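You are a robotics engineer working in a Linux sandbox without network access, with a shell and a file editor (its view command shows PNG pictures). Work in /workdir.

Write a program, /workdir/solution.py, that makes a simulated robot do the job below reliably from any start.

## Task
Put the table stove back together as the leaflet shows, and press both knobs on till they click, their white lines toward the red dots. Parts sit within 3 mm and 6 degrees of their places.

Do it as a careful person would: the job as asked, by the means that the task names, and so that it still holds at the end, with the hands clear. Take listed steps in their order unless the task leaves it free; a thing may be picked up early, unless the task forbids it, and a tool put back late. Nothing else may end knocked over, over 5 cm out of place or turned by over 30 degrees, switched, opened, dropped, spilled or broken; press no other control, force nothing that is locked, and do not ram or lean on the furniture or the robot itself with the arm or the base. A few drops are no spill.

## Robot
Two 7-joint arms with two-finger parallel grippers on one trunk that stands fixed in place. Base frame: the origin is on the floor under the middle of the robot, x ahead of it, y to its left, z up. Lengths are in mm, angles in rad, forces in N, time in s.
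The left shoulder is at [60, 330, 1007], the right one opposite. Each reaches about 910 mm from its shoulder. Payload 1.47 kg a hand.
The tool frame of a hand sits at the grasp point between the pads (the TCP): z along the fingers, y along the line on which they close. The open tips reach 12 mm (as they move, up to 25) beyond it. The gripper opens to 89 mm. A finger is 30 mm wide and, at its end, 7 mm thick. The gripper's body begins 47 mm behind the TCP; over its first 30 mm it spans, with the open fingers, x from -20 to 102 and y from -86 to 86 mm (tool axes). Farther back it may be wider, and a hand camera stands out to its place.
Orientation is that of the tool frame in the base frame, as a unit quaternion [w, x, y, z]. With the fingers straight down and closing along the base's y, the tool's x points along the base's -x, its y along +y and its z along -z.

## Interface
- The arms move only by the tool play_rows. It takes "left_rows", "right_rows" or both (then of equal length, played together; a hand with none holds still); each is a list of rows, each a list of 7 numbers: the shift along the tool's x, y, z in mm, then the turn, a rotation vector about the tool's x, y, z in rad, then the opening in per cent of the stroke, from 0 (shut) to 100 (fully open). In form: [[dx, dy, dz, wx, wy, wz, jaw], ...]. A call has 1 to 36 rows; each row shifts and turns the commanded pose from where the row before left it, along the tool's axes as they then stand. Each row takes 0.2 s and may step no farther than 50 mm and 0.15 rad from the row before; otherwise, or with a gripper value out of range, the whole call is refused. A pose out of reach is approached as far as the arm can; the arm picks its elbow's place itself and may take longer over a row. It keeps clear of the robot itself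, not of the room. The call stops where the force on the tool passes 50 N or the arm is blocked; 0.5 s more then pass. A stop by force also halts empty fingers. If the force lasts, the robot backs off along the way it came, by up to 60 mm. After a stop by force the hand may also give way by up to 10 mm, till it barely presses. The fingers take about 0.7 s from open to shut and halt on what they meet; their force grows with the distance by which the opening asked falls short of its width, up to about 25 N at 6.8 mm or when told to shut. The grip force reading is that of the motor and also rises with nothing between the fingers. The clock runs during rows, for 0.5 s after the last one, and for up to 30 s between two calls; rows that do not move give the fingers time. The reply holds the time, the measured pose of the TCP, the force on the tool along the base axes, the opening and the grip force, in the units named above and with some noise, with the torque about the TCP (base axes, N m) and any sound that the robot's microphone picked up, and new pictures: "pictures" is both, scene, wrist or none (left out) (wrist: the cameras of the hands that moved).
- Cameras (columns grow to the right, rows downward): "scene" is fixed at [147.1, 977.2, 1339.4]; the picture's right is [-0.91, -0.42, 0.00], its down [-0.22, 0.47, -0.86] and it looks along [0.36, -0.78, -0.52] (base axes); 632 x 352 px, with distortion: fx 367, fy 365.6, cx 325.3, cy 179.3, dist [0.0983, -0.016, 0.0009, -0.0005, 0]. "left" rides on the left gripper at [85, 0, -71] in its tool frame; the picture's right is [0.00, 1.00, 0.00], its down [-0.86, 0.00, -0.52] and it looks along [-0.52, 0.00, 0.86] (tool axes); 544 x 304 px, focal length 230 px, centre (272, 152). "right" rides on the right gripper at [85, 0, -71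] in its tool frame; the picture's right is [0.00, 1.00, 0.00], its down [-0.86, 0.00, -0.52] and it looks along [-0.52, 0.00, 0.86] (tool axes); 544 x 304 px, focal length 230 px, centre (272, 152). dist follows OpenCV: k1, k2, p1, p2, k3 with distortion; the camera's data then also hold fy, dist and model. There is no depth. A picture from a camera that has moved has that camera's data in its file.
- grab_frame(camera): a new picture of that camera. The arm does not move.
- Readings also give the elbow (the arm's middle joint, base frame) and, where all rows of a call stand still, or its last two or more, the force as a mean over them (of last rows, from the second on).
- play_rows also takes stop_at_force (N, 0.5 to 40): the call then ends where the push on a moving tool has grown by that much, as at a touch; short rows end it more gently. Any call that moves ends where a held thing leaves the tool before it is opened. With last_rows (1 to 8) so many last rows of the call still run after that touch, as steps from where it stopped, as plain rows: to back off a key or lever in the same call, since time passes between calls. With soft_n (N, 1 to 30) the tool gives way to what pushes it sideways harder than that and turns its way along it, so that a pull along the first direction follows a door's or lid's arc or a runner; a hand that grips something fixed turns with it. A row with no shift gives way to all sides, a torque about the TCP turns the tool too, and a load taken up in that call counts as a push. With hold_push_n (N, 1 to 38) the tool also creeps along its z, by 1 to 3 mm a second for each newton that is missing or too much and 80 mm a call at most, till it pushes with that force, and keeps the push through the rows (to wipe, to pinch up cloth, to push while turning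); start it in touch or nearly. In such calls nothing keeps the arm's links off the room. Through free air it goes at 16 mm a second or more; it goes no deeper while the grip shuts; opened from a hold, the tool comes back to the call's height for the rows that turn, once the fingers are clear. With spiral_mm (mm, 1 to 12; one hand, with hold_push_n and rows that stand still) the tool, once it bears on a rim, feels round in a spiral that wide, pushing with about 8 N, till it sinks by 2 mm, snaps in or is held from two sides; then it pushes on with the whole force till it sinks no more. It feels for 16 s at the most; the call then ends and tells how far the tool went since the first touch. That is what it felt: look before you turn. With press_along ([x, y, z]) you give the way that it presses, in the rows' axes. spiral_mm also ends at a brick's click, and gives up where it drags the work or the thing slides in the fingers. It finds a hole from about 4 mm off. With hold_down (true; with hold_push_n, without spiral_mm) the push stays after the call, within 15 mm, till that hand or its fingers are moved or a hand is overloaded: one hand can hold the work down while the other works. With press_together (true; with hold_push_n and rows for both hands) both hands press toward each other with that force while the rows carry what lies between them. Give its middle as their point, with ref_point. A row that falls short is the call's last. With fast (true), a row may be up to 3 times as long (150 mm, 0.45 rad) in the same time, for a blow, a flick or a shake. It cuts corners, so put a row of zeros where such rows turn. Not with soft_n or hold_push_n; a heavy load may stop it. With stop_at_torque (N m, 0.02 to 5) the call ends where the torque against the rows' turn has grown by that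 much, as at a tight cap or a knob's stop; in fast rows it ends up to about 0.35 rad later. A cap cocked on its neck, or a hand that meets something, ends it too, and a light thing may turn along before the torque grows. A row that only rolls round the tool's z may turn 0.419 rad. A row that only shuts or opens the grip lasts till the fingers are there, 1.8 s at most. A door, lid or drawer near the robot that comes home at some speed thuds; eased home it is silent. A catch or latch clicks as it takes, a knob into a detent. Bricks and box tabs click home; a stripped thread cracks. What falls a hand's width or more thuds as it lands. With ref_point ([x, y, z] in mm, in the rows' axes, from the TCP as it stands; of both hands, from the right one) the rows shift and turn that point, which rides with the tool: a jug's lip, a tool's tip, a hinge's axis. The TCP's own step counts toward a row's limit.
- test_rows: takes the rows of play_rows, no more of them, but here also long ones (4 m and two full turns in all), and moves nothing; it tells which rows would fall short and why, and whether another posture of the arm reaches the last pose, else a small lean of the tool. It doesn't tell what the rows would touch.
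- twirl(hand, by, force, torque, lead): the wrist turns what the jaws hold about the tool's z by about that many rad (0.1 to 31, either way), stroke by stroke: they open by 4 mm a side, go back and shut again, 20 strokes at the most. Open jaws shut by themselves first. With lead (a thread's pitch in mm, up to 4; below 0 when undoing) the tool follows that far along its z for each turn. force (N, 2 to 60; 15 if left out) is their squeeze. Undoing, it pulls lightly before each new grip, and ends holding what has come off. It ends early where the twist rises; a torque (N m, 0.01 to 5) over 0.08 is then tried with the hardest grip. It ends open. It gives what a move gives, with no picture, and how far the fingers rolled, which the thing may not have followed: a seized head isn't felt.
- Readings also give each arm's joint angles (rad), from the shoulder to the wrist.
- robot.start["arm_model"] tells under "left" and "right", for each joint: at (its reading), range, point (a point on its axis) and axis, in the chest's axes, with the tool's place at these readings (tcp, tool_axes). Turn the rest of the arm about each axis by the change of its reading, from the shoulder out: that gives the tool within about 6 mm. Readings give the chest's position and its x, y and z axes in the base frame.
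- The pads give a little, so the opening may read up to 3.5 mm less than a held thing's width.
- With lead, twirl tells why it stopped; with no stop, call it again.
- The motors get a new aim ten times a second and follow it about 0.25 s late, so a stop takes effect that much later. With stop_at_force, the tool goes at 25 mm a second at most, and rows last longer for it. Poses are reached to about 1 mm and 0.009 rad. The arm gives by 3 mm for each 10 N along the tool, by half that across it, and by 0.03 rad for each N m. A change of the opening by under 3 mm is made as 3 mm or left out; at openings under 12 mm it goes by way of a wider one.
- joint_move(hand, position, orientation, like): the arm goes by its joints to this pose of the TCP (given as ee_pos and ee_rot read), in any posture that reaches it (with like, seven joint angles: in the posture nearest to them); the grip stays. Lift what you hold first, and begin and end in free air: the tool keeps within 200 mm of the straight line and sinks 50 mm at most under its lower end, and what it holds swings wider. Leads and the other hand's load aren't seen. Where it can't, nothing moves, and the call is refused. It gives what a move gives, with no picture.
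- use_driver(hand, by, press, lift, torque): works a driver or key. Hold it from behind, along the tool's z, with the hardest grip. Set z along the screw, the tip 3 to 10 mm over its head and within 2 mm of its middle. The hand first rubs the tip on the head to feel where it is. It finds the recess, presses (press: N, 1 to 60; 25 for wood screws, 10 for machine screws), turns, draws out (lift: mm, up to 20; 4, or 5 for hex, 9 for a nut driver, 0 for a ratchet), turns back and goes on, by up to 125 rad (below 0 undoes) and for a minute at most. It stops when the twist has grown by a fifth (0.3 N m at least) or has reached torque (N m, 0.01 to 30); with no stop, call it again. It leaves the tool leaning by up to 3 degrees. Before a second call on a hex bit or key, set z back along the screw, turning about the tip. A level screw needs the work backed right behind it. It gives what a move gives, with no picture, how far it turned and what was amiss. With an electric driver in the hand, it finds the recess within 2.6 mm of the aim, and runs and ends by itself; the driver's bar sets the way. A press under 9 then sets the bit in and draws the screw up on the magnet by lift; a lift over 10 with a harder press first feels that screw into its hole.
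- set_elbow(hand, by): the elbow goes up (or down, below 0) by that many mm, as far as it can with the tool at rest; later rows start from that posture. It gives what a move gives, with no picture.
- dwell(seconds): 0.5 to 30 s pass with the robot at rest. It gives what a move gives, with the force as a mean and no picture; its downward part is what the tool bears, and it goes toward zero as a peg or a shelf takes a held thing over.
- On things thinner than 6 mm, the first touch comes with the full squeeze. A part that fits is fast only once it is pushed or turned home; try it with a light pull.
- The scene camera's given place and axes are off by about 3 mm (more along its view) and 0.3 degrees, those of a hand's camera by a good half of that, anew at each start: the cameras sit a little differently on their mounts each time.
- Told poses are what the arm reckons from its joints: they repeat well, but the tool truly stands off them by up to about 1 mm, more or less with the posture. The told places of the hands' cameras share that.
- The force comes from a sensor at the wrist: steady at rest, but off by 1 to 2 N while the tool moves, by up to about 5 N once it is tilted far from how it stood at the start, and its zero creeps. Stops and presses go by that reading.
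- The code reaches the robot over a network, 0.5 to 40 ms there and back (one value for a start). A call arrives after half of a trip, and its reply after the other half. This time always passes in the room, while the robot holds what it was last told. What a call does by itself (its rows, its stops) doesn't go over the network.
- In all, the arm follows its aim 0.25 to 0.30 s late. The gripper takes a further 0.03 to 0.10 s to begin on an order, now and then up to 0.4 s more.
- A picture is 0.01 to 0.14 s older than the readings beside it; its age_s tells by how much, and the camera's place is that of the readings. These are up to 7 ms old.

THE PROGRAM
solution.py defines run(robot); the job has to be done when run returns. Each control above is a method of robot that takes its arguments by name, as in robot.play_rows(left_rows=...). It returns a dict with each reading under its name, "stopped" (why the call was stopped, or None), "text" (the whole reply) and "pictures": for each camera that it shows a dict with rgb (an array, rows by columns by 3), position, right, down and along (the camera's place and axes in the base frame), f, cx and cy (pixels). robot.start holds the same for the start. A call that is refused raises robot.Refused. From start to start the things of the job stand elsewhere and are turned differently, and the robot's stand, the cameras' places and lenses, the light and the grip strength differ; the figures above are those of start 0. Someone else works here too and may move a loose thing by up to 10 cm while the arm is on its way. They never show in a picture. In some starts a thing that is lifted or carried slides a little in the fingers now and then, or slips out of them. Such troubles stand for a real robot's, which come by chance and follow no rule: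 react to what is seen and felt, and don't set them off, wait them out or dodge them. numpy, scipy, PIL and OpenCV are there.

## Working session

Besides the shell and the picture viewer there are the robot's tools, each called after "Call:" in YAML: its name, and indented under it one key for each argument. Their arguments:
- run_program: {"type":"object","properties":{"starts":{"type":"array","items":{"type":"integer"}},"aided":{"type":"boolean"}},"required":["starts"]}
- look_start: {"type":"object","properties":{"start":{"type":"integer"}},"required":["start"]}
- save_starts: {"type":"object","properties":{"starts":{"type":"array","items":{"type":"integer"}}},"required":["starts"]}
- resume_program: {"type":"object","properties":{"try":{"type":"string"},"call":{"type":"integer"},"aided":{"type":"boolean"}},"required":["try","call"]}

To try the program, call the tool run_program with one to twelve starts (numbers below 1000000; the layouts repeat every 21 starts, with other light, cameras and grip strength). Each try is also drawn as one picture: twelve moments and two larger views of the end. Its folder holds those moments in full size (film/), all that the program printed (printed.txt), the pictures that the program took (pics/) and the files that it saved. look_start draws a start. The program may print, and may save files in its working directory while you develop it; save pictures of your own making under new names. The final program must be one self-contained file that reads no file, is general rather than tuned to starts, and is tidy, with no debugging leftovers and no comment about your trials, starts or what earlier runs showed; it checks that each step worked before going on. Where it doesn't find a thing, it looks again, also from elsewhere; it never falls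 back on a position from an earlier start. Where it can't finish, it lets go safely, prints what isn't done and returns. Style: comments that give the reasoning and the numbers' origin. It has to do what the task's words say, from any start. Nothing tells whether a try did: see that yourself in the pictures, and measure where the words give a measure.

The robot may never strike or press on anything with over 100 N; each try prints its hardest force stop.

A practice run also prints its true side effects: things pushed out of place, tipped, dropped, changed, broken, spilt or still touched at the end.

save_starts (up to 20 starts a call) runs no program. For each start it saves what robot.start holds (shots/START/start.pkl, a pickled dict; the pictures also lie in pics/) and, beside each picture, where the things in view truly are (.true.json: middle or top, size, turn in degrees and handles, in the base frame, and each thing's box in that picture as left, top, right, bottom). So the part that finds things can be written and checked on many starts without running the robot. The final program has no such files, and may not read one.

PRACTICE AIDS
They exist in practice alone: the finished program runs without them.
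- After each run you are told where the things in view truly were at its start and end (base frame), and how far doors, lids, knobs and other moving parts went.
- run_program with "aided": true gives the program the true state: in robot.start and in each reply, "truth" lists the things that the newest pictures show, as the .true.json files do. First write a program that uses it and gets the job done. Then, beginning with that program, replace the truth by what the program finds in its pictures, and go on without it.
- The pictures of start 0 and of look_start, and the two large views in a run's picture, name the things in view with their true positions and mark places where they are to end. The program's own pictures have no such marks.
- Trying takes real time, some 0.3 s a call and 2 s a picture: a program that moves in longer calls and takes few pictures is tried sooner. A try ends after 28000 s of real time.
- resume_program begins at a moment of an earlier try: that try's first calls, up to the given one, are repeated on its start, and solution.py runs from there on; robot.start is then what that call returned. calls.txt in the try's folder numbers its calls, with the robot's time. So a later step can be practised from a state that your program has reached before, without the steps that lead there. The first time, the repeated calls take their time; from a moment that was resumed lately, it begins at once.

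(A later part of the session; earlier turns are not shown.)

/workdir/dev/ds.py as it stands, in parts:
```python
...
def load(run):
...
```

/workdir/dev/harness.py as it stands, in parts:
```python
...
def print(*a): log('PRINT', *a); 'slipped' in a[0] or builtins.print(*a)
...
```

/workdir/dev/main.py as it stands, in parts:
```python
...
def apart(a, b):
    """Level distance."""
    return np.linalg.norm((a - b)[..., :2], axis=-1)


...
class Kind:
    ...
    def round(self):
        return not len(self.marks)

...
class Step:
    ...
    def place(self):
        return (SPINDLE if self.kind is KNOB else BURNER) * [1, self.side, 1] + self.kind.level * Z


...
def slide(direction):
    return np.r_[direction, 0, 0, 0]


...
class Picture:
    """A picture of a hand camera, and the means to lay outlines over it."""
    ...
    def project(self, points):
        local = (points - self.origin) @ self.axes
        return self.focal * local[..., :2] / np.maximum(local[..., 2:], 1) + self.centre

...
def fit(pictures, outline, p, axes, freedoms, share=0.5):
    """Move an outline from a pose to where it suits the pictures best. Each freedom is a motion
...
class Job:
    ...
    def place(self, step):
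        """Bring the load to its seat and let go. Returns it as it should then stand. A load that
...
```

Call:
run_program:
  starts: [100,101,102,103,104,105,106,107,108,109,110,111]
  aided: false

```text
start 100: the program ran to its end; ended at 455 s after 212 calls; force stops 0; side effects: none; picture: runs/033_start100/film.png
truly, at the start (base frame, mm): drip dish middle [557.0, 435.0, 746.0], turned -155.0 degrees; large burner cup middle [518.0, 247.0, 752.0], turned -99.0 degrees; large burner ring middle [491.0, 152.0, 748.0], turned -96.0 degrees; large burner cap middle [527.0, -82.0, 748.0], turned -79.0 degrees; pan support middle [833.0, 509.0, 769.0], turned -135.0 degrees; drip dish middle [549.0, -362.0, 746.0], turned -85.0 degrees; small burner cup middle [501.0, 17.0, 752.0], turned -98.0 degrees; small burner ring middle [485.0, -186.0, 748.0], turned -58.0 degrees; small burner cap middle [485.0, 84.0, 748.0], turned 8.0 degrees; pan support middle [744.0, -410.0, 769.0], turned -78.0 degrees; stove knob middle [691.0, 353.0, 752.0], turned -135.0 degrees; stove knob middle [584.0, -233.0, 752.0], turned -63.0 degrees; table stove middle [702.0, 50.0, 783.0], turned -90.0 degrees
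truly, at the end (base frame, mm): drip dish middle [712.0, 178.0, 818.0], turned 176.0 degrees; large burner cup middle [713.0, 178.0, 826.0], turned -122.0 degrees; large burner ring middle [713.0, 178.0, 840.0], turned -66.0 degrees; large burner cap middle [713.0, 177.0, 849.0], turned 85.0 degrees; pan support middle [712.0, 178.0, 841.0], turned 180.0 degrees; drip dish middle [711.0, -78.0, 818.0], turned -70.0 degrees; small burner cup middle [713.0, -78.0, 826.0], turned -127.0 degrees; small burner ring middle [712.0, -78.0, 840.0], turned -58.0 degrees; small burner cap middle [713.0, -78.0, 849.0], turned -22.0 degrees; pan support middle [711.0, -79.0, 841.0], turned 0.0 degrees; stove knob middle [610.0, 86.0, 826.0], turned -90.0 degrees; stove knob middle [610.0, 14.0, 826.0], turned -90.0 degrees
The stove is together, and both knobs have clicked.

start 101: the program ran to its end; ended at 476 s after 216 calls; force stops 0; side effects: none; picture: runs/033_start101/film.png
truly, at the start (base frame, mm): drip dish middle [530.0, 374.0, 746.0], turned -158.0 degrees; large burner cup middle [432.0, 177.0, 752.0], turned -85.0 degrees; large burner ring middle [467.0, 102.0, 748.0], turned 179.0 degrees; large burner cap middle [439.0, -347.0, 748.0], turned 0.0 degrees; pan support middle [781.0, 419.0, 769.0], turned -148.0 degrees; drip dish middle [572.0, -455.0, 746.0], turned -111.0 degrees; small burner cup middle [472.0, -39.0, 752.0], turned 3.0 degrees; small burner ring middle [437.0, -123.0, 748.0], turned -91.0 degrees; small burner cap middle [422.0, 32.0, 748.0], turned -4.0 degrees; pan support middle [829.0, -345.0, 769.0], turned 0.0 degrees; stove knob middle [426.0, 248.0, 752.0], turned 177.0 degrees; stove knob middle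 [531.0, -301.0, 752.0], turned -96.0 degrees; table stove middle [651.0, 0.0, 783.0], turned -90.0 degrees
truly, at the end (base frame, mm): drip dish middle [663.0, 127.0, 818.0], turned -172.0 degrees; large burner cup middle [663.0, 128.0, 826.0], turned -70.0 degrees; large burner ring middle [663.0, 128.0, 840.0], turned -31.0 degrees; large burner cap middle [663.0, 129.0, 849.0], turned 31.0 degrees; pan support middle [663.0, 127.0, 841.0], turned 180.0 degrees; drip dish middle [662.0, -128.0, 818.0], turned -81.0 degrees; small burner cup middle [662.0, -128.0, 826.0], turned -148.0 degrees; small burner ring middle [663.0, -128.0, 840.0], turned -106.0 degrees; small burner cap middle [664.0, -127.0, 849.0], turned -34.0 degrees; pan support middle [662.0, -127.0, 841.0], turned 90.0 degrees; stove knob middle [560.0, 36.0, 826.0], turned -90.0 degrees; stove knob middle [560.0, -36.0, 826.0], turned -92.0 degrees
The stove is together, and both knobs have clicked.

start 102: the program ran to its end; ended at 484 s after 221 calls; force stops 0; side effects: none; picture: runs/033_start102/film.png
truly, at the start (base frame, mm): drip dish middle [550.0, 385.0, 746.0], turned 36.0 degrees; large burner cup middle [502.0, 156.0, 752.0], turned 168.0 degrees; large burner ring middle [499.0, 67.0, 748.0], turned 178.0 degrees; large burner cap middle [527.0, -203.0, 748.0], turned 172.0 degrees; pan support middle [779.0, 379.0, 769.0], turned 7.0 degrees; drip dish middle [589.0, -541.0, 746.0], turned -89.0 degrees; small burner cup middle [516.0, -96.0, 752.0], turned 130.0 degrees; small burner ring middle [477.0, -293.0, 748.0], turned -176.0 degrees; small burner cap middle [499.0, -1.0, 748.0], turned 48.0 degrees; pan support middle [777.0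, -398.0, 769.0], turned -180.0 degrees; stove knob middle [594.0, 245.0, 752.0], turned -54.0 degrees; stove knob middle [551.0, -416.0, 752.0], turned 53.0 degrees; table stove middle [701.0, -50.0, 783.0], turned -90.0 degrees
truly, at the end (base frame, mm): drip dish middle [711.0, 78.0, 818.0], turned 21.0 degrees; large burner cup middle [712.0, 77.0, 826.0], turned 170.0 degrees; large burner ring middle [712.0, 77.0, 840.0], turned -150.0 degrees; large burner cap middle [713.0, 78.0, 849.0], turned 172.0 degrees; pan support middle [712.0, 77.0, 841.0], turned 0.0 degrees; drip dish middle [712.0, -178.0, 818.0], turned -59.0 degrees; small burner cup middle [713.0, -178.0, 826.0], turned 115.0 degrees; small burner ring middle [713.0, -179.0, 840.0], turned -161.0 degrees; small burner cap middle [712.0, -179.0, 849.0], turned 32.0 degrees; pan support middle [713.0, -179.0, 841.0], turned -90.0 degrees; stove knob middle [610.0, -14.0, 826.0], turned -90.0 degrees; stove knob middle [610.0, -86.0, 826.0], turned -90.0 degrees
The stove is together, and both knobs have clicked.

start 103: the program ran to its end; ended at 465 s after 212 calls; force stops 0; side effects: none; picture: runs/033_start103/film.png
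truly, at the start (base frame, mm): drip dish middle [541.0, 289.0, 746.0], turned -2.0 degrees; large burner cup middle [488.0, 34.0, 752.0], turned -82.0 degrees; large burner ring middle [512.0, -69.0, 748.0], turned -94.0 degrees; large burner cap middle [495.0, -266.0, 748.0], turned -100.0 degrees; pan support middle [782.0, 267.0, 769.0], turned -157.0 degrees; drip dish middle [541.0, -562.0, 746.0], turned 47.0 degrees; small burner cup middle [514.0, -146.0, 752.0], turned -92.0 degrees; small burner ring middle [601.0, -396.0, 748.0], turned -73.0 degrees; small burner cap middle [469.0, 152.0, 748.0], turned 96.0 degrees; pan support middle [803.0, -465.0, 769.0], turned 92.0 degrees; stove knob middle [579.0, 174.0, 752.0], turned 113.0 degrees; stove knob middle [489.0, -352.0, 752.0], turned 56.0 degrees; table stove middle [701.0, -100.0, 783.0], turned -90.0 degrees
truly, at the end (base frame, mm): drip dish middle [712.0, 27.0, 818.0], turned -32.0 degrees; large burner cup middle [712.0, 28.0, 826.0], turned -77.0 degrees; large burner ring middle [712.0, 27.0, 840.0], turned -94.0 degrees; large burner cap middle [713.0, 28.0, 849.0], turned -85.0 degrees; pan support middle [712.0, 27.0, 841.0], turned 180.0 degrees; drip dish middle [712.0, -228.0, 818.0], turned 92.0 degrees; small burner cup middle [712.0, -228.0, 826.0], turned -107.0 degrees; small burner ring middle [712.0, -228.0, 840.0], turned 1.0 degrees; small burner cap middle [712.0, -228.0, 849.0], turned 66.0 degrees; pan support middle [713.0, -228.0, 841.0], turned -180.0 degrees; stove knob middle [610.0, -64.0, 826.0], turned -91.0 degrees; stove knob middle [610.0, -136.0, 826.0], turned -90.0 degrees
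The stove is together, and both knobs have clicked.

start 104: the program ran to its end; ended at 459 s after 215 calls; force stops 0; side effects: none; picture: runs/033_start104/film.png
truly, at the start (base frame, mm): drip dish middle [541.0, 360.0, 746.0], turned 152.0 degrees; large burner cup middle [446.0, 196.0, 752.0], turned -92.0 degrees; large burner ring middle [468.0, 106.0, 748.0], turned -87.0 degrees; large burner cap middle [455.0, -86.0, 748.0], turned -96.0 degrees; pan support middle [803.0, 401.0, 769.0], turned -20.0 degrees; drip dish middle [568.0, -384.0, 746.0], turned -88.0 degrees; small burner cup middle [475.0, 6.0, 752.0], turned 90.0 degrees; small burner ring middle [437.0, -190.0, 748.0], turned 7.0 degrees; small burner cap middle [415.0, -7.0, 748.0], turned -116.0 degrees; pan support middle [790.0, -353.0, 769.0], turned 164.0 degrees; stove knob middle [414.0, 281.0, 752.0], turned -122.0 degrees; stove knob middle [432.0, -296.0, 752.0], turned -75.0 degrees; table stove middle [651.0, 0.0, 783.0], turned -90.0 degrees
truly, at the end (base frame, mm): drip dish middle [663.0, 127.0, 818.0], turned 137.0 degrees; large burner cup middle [661.0, 128.0, 826.0], turned -92.0 degrees; large burner ring middle [662.0, 127.0, 840.0], turned 63.0 degrees; large burner cap middle [662.0, 127.0, 849.0], turned -81.0 degrees; pan support middle [663.0, 127.0, 841.0], turned -90.0 degrees; drip dish middle [662.0, -127.0, 818.0], turned -73.0 degrees; small burner cup middle [662.0, -128.0, 826.0], turned -60.0 degrees; pan support middle [662.0, -128.0, 841.0], turned 180.0 degrees; stove knob middle [560.0, 36.0, 826.0], turned -90.0 degrees; stove knob middle [560.0, -36.0, 826.0], turned -90.0 degrees
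The stove is together, and both knobs have clicked.

start 105: the program ran to its end; ended at 470 s after 216 calls; force stops 0; side effects: none; picture: runs/033_start105/film.png
truly, at the start (base frame, mm): drip dish middle [547.0, 513.0, 746.0], turned -134.0 degrees; large burner cup middle [463.0, 150.0, 752.0], turned -73.0 degrees; large burner ring middle [458.0, 48.0, 748.0], turned -122.0 degrees; large burner cap middle [457.0, -119.0, 748.0], turned -112.0 degrees; pan support middle [759.0, 481.0, 769.0], turned -78.0 degrees; drip dish middle [535.0, -450.0, 746.0], turned -34.0 degrees; small burner cup middle [444.0, -41.0, 752.0], turned -112.0 degrees; small burner ring middle [449.0, -187.0, 748.0], turned -86.0 degrees; small burner cap middle [429.0, 238.0, 748.0], turned -72.0 degrees; pan support middle [745.0, -411.0, 769.0], turned 17.0 degrees; stove knob middle [619.0, 344.0, 752.0], turned 117.0 degrees; stove knob middle [465.0, -285.0, 752.0], turned -77.0 degrees; table stove middle [651.0, 0.0, 783.0], turned -90.0 degrees
truly, at the end (base frame, mm): drip dish middle [662.0, 127.0, 818.0], turned -164.0 degrees; large burner cup middle [662.0, 128.0, 826.0], turned -59.0 degrees; large burner ring middle [662.0, 128.0, 840.0], turned -106.0 degrees; large burner cap middle [662.0, 128.0, 849.0], turned -96.0 degrees; pan support middle [662.0, 127.0, 841.0], turned 180.0 degrees; drip dish middle [662.0, -128.0, 818.0], turned -4.0 degrees; small burner cup middle [662.0, -128.0, 826.0], turned -127.0 degrees; small burner ring middle [662.0, -127.0, 840.0], turned -116.0 degrees; small burner cap middle [662.0, -127.0, 849.0], turned -72.0 degrees; pan support middle [662.0, -129.0, 841.0], turned 90.0 degrees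; stove knob middle [560.0, 36.0, 826.0], turned -90.0 degrees; stove knob middle [560.0, -36.0, 826.0], turned -90.0 degrees
The stove is together, and both knobs have clicked.

start 106: the program ran to its end; ended at 514 s after 234 calls; force stops 0; side effects: none; picture: runs/033_start106/film.png
truly, at the start (base frame, mm): drip dish middle [532.0, 384.0, 746.0], turned 39.0 degrees; large burner cup middle [500.0, 146.0, 752.0], turned -82.0 degrees; large burner ring middle [493.0, 46.0, 748.0], turned -89.0 degrees; large burner cap middle [513.0, -155.0, 748.0], turned 156.0 degrees; pan support middle [740.0, 417.0, 769.0], turned 158.0 degrees; drip dish middle [524.0, -468.0, 746.0], turned -96.0 degrees; small burner cup middle [521.0, -83.0, 752.0], turned -90.0 degrees; small burner ring middle [514.0, -244.0, 748.0], turned -98.0 degrees; small burner cap middle [500.0, -21.0, 748.0], turned -68.0 degrees; pan support middle [781.0, -483.0, 769.0], turned -138.0 degrees; stove knob middle [609.0, 226.0, 752.0], turned 111.0 degrees; stove knob middle [478.0, -321.0, 752.0], turned 79.0 degrees
truly, at the end (base frame, mm): drip dish middle [712.0, 78.0, 818.0], turned 24.0 degrees; large burner cup middle [712.0, 78.0, 826.0], turned -66.0 degrees; large burner ring middle [713.0, 78.0, 840.0], turned -59.0 degrees; large burner cap middle [712.0, 78.0, 849.0], turned 171.0 degrees; pan support middle [712.0, 78.0, 841.0], turned 90.0 degrees; drip dish middle [713.0, -178.0, 818.0], turned -63.0 degrees; pan support middle [713.0, -178.0, 841.0], turned -90.0 degrees; stove knob middle [610.0, -14.0, 826.0], turned -93.0 degrees; stove knob middle [610.0, -86.0, 826.0], turned -90.0 degrees
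The pan support on the left: it slipped out of the fingers.
The pan support on the right: it slipped out of the fingers.
The stove is together, and both knobs have clicked.

start 107: the program ran to its end; ended at 445 s after 207 calls; force stops 0; side effects: none; picture: runs/033_start107/film.png
truly, at the start (base frame, mm): drip dish middle [477.0, 312.0, 746.0], turned -98.0 degrees; large burner cup middle [471.0, 87.0, 752.0], turned -88.0 degrees; large burner ring middle [447.0, -1.0, 748.0], turned -176.0 degrees; large burner cap middle [447.0, -283.0, 748.0], turned -152.0 degrees; pan support middle [684.0, 351.0, 769.0], turned 51.0 degrees; drip dish middle [540.0, -529.0, 746.0], turned 171.0 degrees; small burner cup middle [472.0, -202.0, 752.0], turned -12.0 degrees; small burner ring middle [434.0, -77.0, 748.0], turned -98.0 degrees; small burner cap middle [705.0, 187.0, 748.0], turned -171.0 degrees; pan support middle [773.0, -486.0, 769.0], turned -143.0 degrees; stove knob middle [573.0, 204.0, 752.0], turned -82.0 degrees; stove knob middle [501.0, -390.0, 752.0], turned -73.0 degrees; table stove middle [651.0, -100.0, 783.0], turned -90.0 degrees
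truly, at the end (base frame, mm): drip dish middle [661.0, 28.0, 818.0], turned -129.0 degrees; large burner cup middle [662.0, 28.0, 826.0], turned 46.0 degrees; large burner ring middle [662.0, 28.0, 840.0], turned -161.0 degrees; large burner cap middle [662.0, 28.0, 849.0], turned -121.0 degrees; pan support middle [662.0, 27.0, 841.0], turned 0.0 degrees; drip dish middle [662.0, -228.0, 818.0], turned -144.0 degrees; small burner cup middle [661.0, -228.0, 826.0], turned -28.0 degrees; small burner ring middle [661.0, -228.0, 840.0], turned -113.0 degrees; small burner cap middle [662.0, -228.0, 849.0], turned 174.0 degrees; pan support middle [662.0, -228.0, 841.0], turned -90.0 degrees; stove knob middle [560.0, -64.0, 826.0], turned -90.0 degrees; stove knob middle [560.0, -136.0, 826.0], turned -90.0 degrees
The stove is together, and both knobs have clicked.

start 108: the program ran to its end; ended at 607 s after 273 calls; force stops 0; side effects: none; picture: runs/033_start108/film.png
truly, at the start (base frame, mm): drip dish middle [546.0, 436.0, 746.0], turned -138.0 degrees; large burner cup middle [595.0, 244.0, 752.0], turned 90.0 degrees; large burner ring middle [498.0, 61.0, 748.0], turned -94.0 degrees; large burner cap middle [524.0, -153.0, 748.0], turned -79.0 degrees; pan support middle [770.0, 330.0, 769.0], turned -126.0 degrees; drip dish middle [553.0, -416.0, 746.0], turned -81.0 degrees; small burner cup middle [527.0, -74.0, 752.0], turned -82.0 degrees; small burner ring middle [480.0, -236.0, 748.0], turned -99.0 degrees; small burner cap middle [464.0, -167.0, 748.0], turned 177.0 degrees; pan support middle [839.0, -406.0, 769.0], turned -11.0 degrees; stove knob middle [497.0, 246.0, 752.0], turned -49.0 degrees;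 stove knob middle [526.0, -298.0, 752.0], turned -179.0 degrees
truly, at the end (base frame, mm): drip dish middle [711.0, 78.0, 818.0], turned -151.0 degrees; large burner cup middle [712.0, 78.0, 826.0], turned 120.0 degrees; large burner ring middle [712.0, 78.0, 840.0], turned -80.0 degrees; large burner cap middle [712.0, 77.0, 849.0], turned -79.0 degrees; pan support middle [712.0, 79.0, 841.0], turned -180.0 degrees; drip dish middle [712.0, -178.0, 818.0], turned -52.0 degrees; small burner cup middle [712.0, -177.0, 826.0], turned 128.0 degrees; small burner ring middle [713.0, -178.0, 840.0], turned -99.0 degrees; small burner cap middle [713.0, -178.0, 849.0], turned -174.0 degrees; pan support middle [713.0, -177.0, 841.0], turned 0.0 degrees; stove knob middle [610.0, -14.0, 826.0], turned -90.0 degrees; stove knob middle [610.0, -86.0, 826.0], turned -90.0 degrees
The small burner cap on the right: it slipped out of the fingers.
The small burner cap on the right: it slipped out of the fingers.
The stove is together, and both knobs have clicked.

start 109: the program ran to its end; ended at 440 s after 210 calls; force stops 0; side effects: none; picture: runs/033_start109/film.png
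truly, at the start (base frame, mm): drip dish middle [591.0, 287.0, 746.0], turned 42.0 degrees; large burner cup middle [485.0, 104.0, 752.0], turned 115.0 degrees; large burner ring middle [514.0, -50.0, 748.0], turned -88.0 degrees; large burner cap middle [507.0, -300.0, 748.0], turned 14.0 degrees; pan support middle [805.0, 255.0, 769.0], turned -149.0 degrees; drip dish middle [586.0, -543.0, 746.0], turned -83.0 degrees; small burner cup middle [510.0, -186.0, 752.0], turned -82.0 degrees; small burner ring middle [493.0, -384.0, 748.0], turned 115.0 degrees; small burner cap middle [531.0, -128.0, 748.0], turned -93.0 degrees; pan support middle [809.0, -533.0, 769.0], turned -56.0 degrees; stove knob middle [568.0, 129.0, 752.0], turned -85.0 degrees; stove knob middle [664.0, -428.0, 752.0], turned 79.0 degrees; table stove middle [702.0, -150.0, 783.0], turned -90.0 degrees
truly, at the end (base frame, mm): drip dish middle [712.0, -22.0, 818.0], turned 13.0 degrees; large burner cup middle [712.0, -22.0, 826.0], turned 100.0 degrees; large burner ring middle [712.0, -22.0, 840.0], turned -88.0 degrees; large burner cap middle [712.0, -21.0, 849.0], turned 43.0 degrees; pan support middle [712.0, -22.0, 841.0], turned -180.0 degrees; drip dish middle [712.0, -277.0, 818.0], turned -68.0 degrees; small burner cup middle [712.0, -277.0, 826.0], turned -51.0 degrees; small burner ring middle [713.0, -277.0, 840.0], turned 114.0 degrees; small burner cap middle [713.0, -276.0, 849.0], turned 87.0 degrees; pan support middle [713.0, -277.0, 841.0], turned 0.0 degrees; stove knob middle [610.0, -114.0, 826.0], turned -91.0 degrees; stove knob middle [610.0, -186.0, 826.0], turned -90.0 degrees
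The stove is together, and both knobs have clicked.

start 110: the program ran to its end; ended at 447 s after 205 calls; force stops 0; side effects: none; picture: runs/033_start110/film.png
truly, at the start (base frame, mm): drip dish middle [496.0, 361.0, 746.0], turned -90.0 degrees; large burner cup middle [463.0, 141.0, 752.0], turned -100.0 degrees; large burner ring middle [464.0, 50.0, 748.0], turned -100.0 degrees; large burner cap middle [472.0, -213.0, 748.0], turned 22.0 degrees; pan support middle [751.0, 327.0, 769.0], turned 16.0 degrees; drip dish middle [509.0, -535.0, 746.0], turned -8.0 degrees; small burner cup middle [459.0, -104.0, 752.0], turned -82.0 degrees; small burner ring middle [529.0, -332.0, 748.0], turned -71.0 degrees; small burner cap middle [423.0, -40.0, 748.0], turned 80.0 degrees; pan support middle [704.0, -460.0, 769.0], turned 69.0 degrees; stove knob middle [446.0, 252.0, 752.0], turned 106.0 degrees; stove knob middle [452.0, -287.0, 752.0], turned -180.0 degrees; table stove middle [651.0, -50.0, 783.0], turned -90.0 degrees
truly, at the end (base frame, mm): drip dish middle [662.0, 77.0, 818.0], turned -120.0 degrees; large burner cup middle [662.0, 78.0, 826.0], turned -100.0 degrees; large burner ring middle [662.0, 77.0, 840.0], turned -101.0 degrees; large burner cap middle [662.0, 78.0, 849.0], turned 142.0 degrees; pan support middle [662.0, 77.0, 841.0], turned -1.0 degrees; drip dish middle [663.0, -178.0, 818.0], turned 36.0 degrees; small burner cup middle [662.0, -178.0, 826.0], turned -97.0 degrees; small burner ring middle [663.0, -178.0, 840.0], turned 18.0 degrees; small burner cap middle [662.0, -177.0, 849.0], turned 50.0 degrees; pan support middle [663.0, -179.0, 841.0], turned 90.0 degrees; stove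 knob middle [560.0, -14.0, 826.0], turned -90.0 degrees; stove knob middle [560.0, -86.0, 826.0], turned -90.0 degrees
The stove is together, and both knobs have clicked.

start 111: the program ran to its end; ended at 647 s after 299 calls; force stops 0; side effects: none; picture: runs/033_start111/film.png
truly, at the start (base frame, mm): drip dish middle [464.0, 349.0, 746.0], turned -9.0 degrees; large burner cup middle [458.0, 118.0, 752.0], turned -86.0 degrees; large burner ring middle [437.0, -19.0, 748.0], turned -179.0 degrees; large burner cap middle [439.0, -242.0, 748.0], turned -160.0 degrees; pan support middle [680.0, 250.0, 769.0], turned -78.0 degrees; drip dish middle [461.0, -520.0, 746.0], turned 44.0 degrees; small burner cup middle [457.0, -153.0, 752.0], turned -88.0 degrees; small burner ring middle [432.0, -321.0, 748.0], turned -104.0 degrees; small burner cap middle [440.0, -92.0, 748.0], turned 161.0 degrees; pan support middle [895.0, -395.0, 769.0], turned 9.0 degrees; stove knob middle [515.0, 186.0, 752.0], turned 166.0 degrees; stove knob middle [646.0, -372.0, 752.0], turned -176.0 degrees; table stove middle [651.0, -100.0, 783.0], turned -90.0 degrees
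truly, at the end (base frame, mm): drip dish middle [663.0, 27.0, 818.0], turned -40.0 degrees; large burner cup middle [662.0, 28.0, 826.0], turned -85.0 degrees; large burner ring middle [662.0, 28.0, 840.0], turned -165.0 degrees; large burner cap middle [661.0, 28.0, 849.0], turned -130.0 degrees; pan support middle [662.0, 28.0, 841.0], turned -90.0 degrees; drip dish middle [662.0, -228.0, 818.0], turned 89.0 degrees; small burner cup middle [662.0, -228.0, 826.0], turned -42.0 degrees; small burner ring middle [662.0, -228.0, 840.0], turned -89.0 degrees; small burner cap middle [662.0, -228.0, 849.0], turned -163.0 degrees; pan support middle [663.0, -227.0, 841.0], turned 90.0 degrees; stove knob middle [560.0, -64.0, 826.0], turned -90.0 degrees; stove knob middle [560.0, -136.0, 826.0], turned -90.0 degrees
The small burner cap on the right: it slipped out of the fingers.
The small burner cap on the right: it slipped out of the fingers.
The small burner cap on the right: it slipped out of the fingers.
The pan support on the left: it slipped out of the fingers.
The pan support on the left: it slipped out of the fingers.
The stove is together, and both knobs have clicked.
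```

View /workdir/runs/033_start106/film.png

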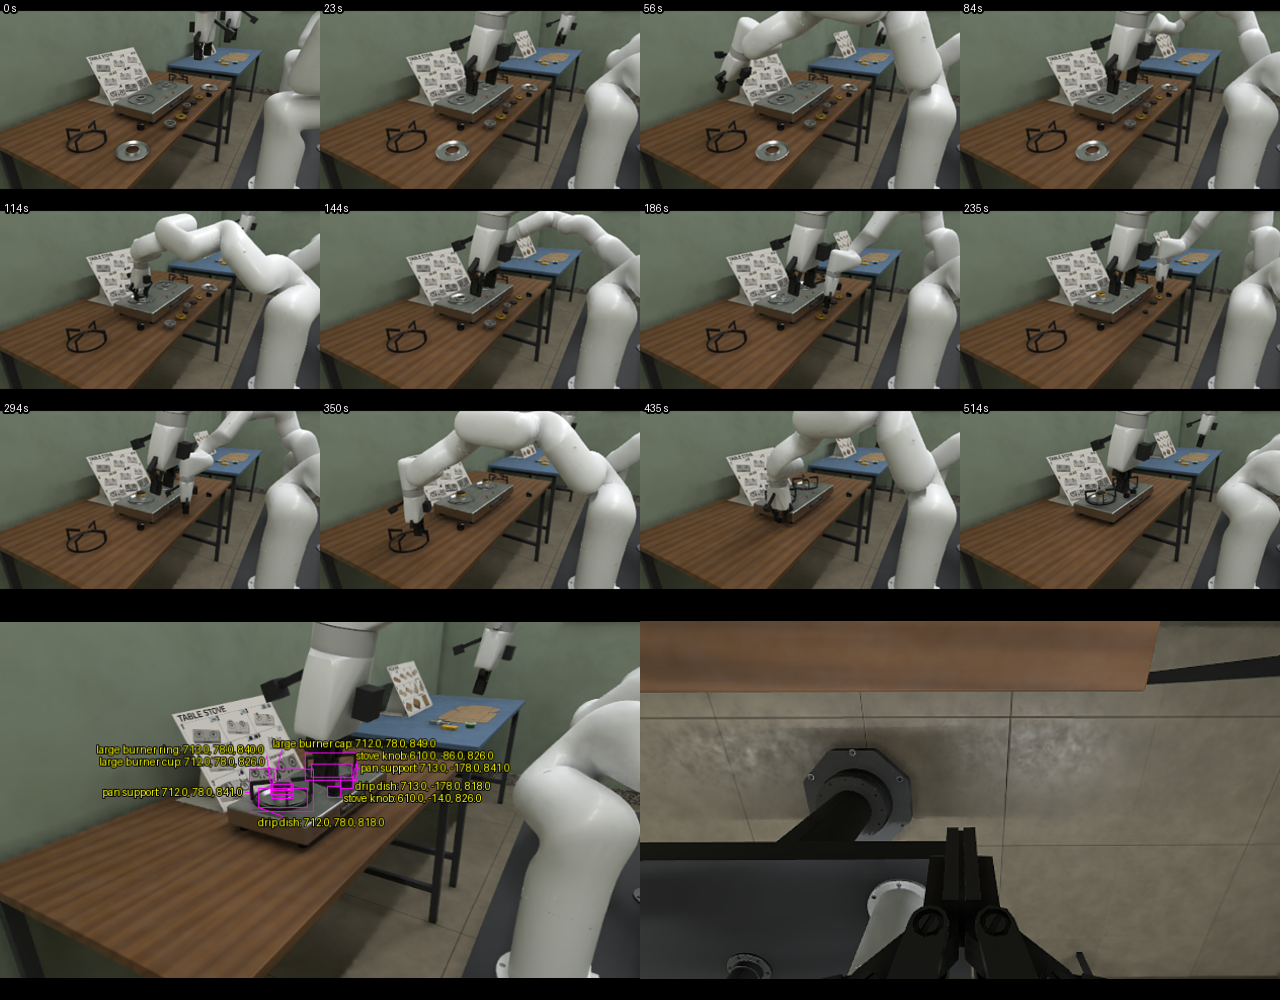

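```bash
cd /workdir; ls runs/033_start104/pics | tail -8; ls runs/033_start106/pics | tail -8; ls runs/033_start104/film; cat runs/033_start104/printed.txt
```

```text
233_right.json
233_right.png
238_right.json
238_right.png
242_right.json
242_right.png
247_right.json
247_right.png
256_right.json
256_right.png
258_right.json
258_right.png
263_right.json
263_right.png
268_right.json
268_right.png
00_0s.png
01_24s.png
02_47s.png
03_83s.png
04_112s.png
05_134s.png
06_174s.png
07_206s.png
08_258s.png
09_324s.png
10_383s.png
11_459s.png
The stove is together, and both knobs have clicked.
```

```bash
cd /workdir; cat > dev/x1.py <<'E'
"""Measure the small burner's cap and ring in the last hand pictures of unaided tries, against the support's true place."""
import sys, glob, json, numpy as np, cv2
sys.path.insert(0, '/workdir/dev')
import main as M
tiles = []
for spec in sys.argv[1:]:
    d, x, y = spec.split(','); c = np.array([float(x), float(y), 811.])
    rows = []
    for f in sorted(glob.glob(f'/workdir/runs/{d}/pics/*_right.json')):
        j = json.load(open(f)); rgb = cv2.imread(f[:-4] + 'png')[..., ::-1]
        shot = dict(j, rgb=rgb); pic = M.Picture(shot, np.array(j['position'], float))
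        u = pic.project(c + [0, 0, 40]); dist = np.linalg.norm(c - pic.origin)
        if 60 < u[0] < 484 and 40 < u[1] < 264 and dist < 330: rows.append((f, u, dist, rgb))
    for f, u, dist, rgb in rows[-3:]:
        r = 75; im = cv2.copyMakeBorder(rgb, r, r, r, r, cv2.BORDER_CONSTANT)[int(u[1]):int(u[1]) + 2 * r, int(u[0]):int(u[0]) + 2 * r]
        im = cv2.resize(im, None, fx=2.4, fy=2.4, interpolation=cv2.INTER_CUBIC)
        cv2.putText(im, d[4:] + ' ' + f.split('/')[-1][:3], (4, 16), 0, 0.55, (255, 255, 0), 1); tiles.append(im)
cv2.imwrite('/workdir/view/x1.png', np.vstack([np.hstack(tiles[i:i + 3]) for i in range(0, len(tiles), 3)])[..., ::-1])
E
python dev/x1.py 033_start104,662,-128 033_start106,712,-178
```

```text
(no output)
```

View /workdir/view/x1.png

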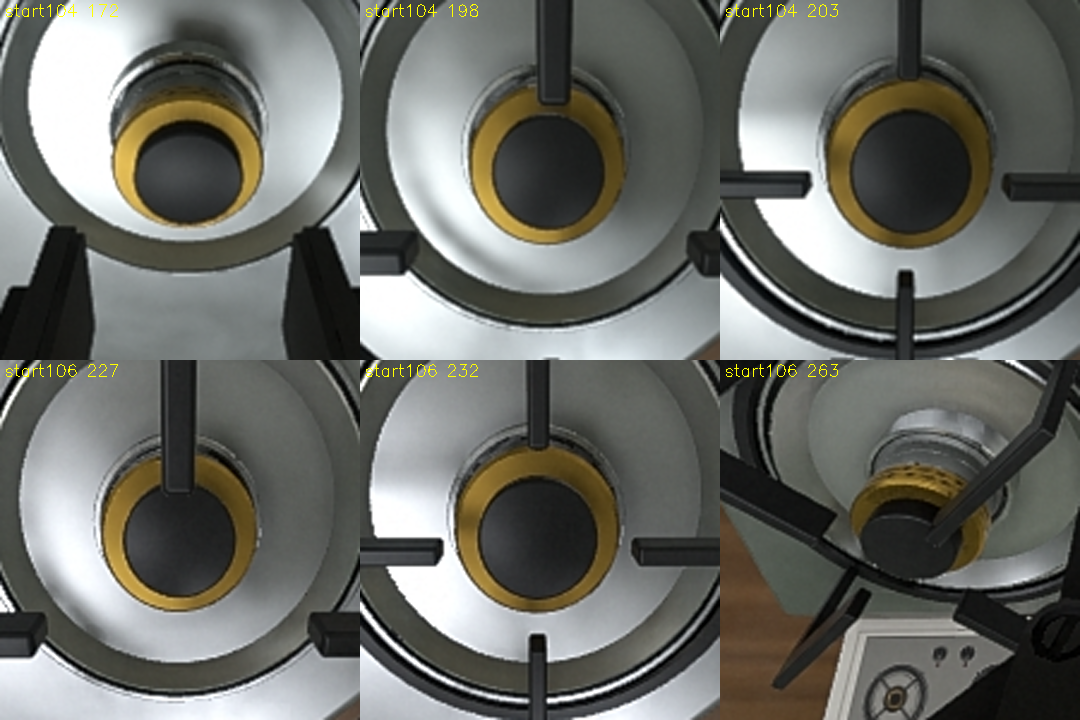

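```bash
cd /workdir; cat > dev/x2.py <<'E'
"""Offsets of the small burner's ring and cap from the stove's well, in the picture taken after the support was let go."""
import sys, glob, json, numpy as np, cv2
sys.path.insert(0, '/workdir/dev')
import main as M
for spec in sys.argv[1:]:
    d, x, y = spec.split(','); c = np.array([float(x), float(y), 812.]); out = []
    for f in sorted(glob.glob(f'/workdir/runs/{d}/pics/*_right.json') + glob.glob(f'/workdir/runs/{d}/pics/*_left.json')):
        j = json.load(open(f)); pic = None
        o = np.array(j['position'], float)
        if M.apart(o, c) > 60 or o[2] - c[2] > 260: continue
        pic = M.Picture(dict(j, rgb=cv2.imread(f[:-4] + 'png')[..., ::-1]), o)
        free = [(M.slide(M.X), 9, 1), (M.slide(M.Y), 9, 1)]
        w, sw = M.fit([pic], M.WELL, c, np.eye(3), free, 0.4)
        res = [M.fit([pic], k.outline, c + k.level * M.Z + [*w, 0], np.eye(3), [(m, 5, 1) for m, _, _ in free], 0.4) for k in (M.SMALL_RING, M.SMALL_CAP)]
        out.append(f"{d} {f.split('/')[-1][:3]} well {sw:.2f} " + ' '.join(f"{n} {a.round(1)} ({s:.2f})" for n, (a, s) in zip(('ring', 'cap'), res)))
    print(*out[-2:], sep='\n')
E
python dev/x2.py 033_start104,662,-128 033_start106,712,-178
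```

```text
033_start104 198 well 0.85 ring [3.2 3.9] (0.49) cap [0.9 0.3] (0.90)
033_start104 203 well 0.83 ring [2.5 0.9] (0.52) cap [3.  1.4] (0.89)
033_start106 227 well 0.74 ring [ 0.5 -0.3] (0.43) cap [1.5 0.2] (0.71)
033_start106 232 well 0.84 ring [2.7 1.1] (0.53) cap [3.4 1.7] (0.86)
```

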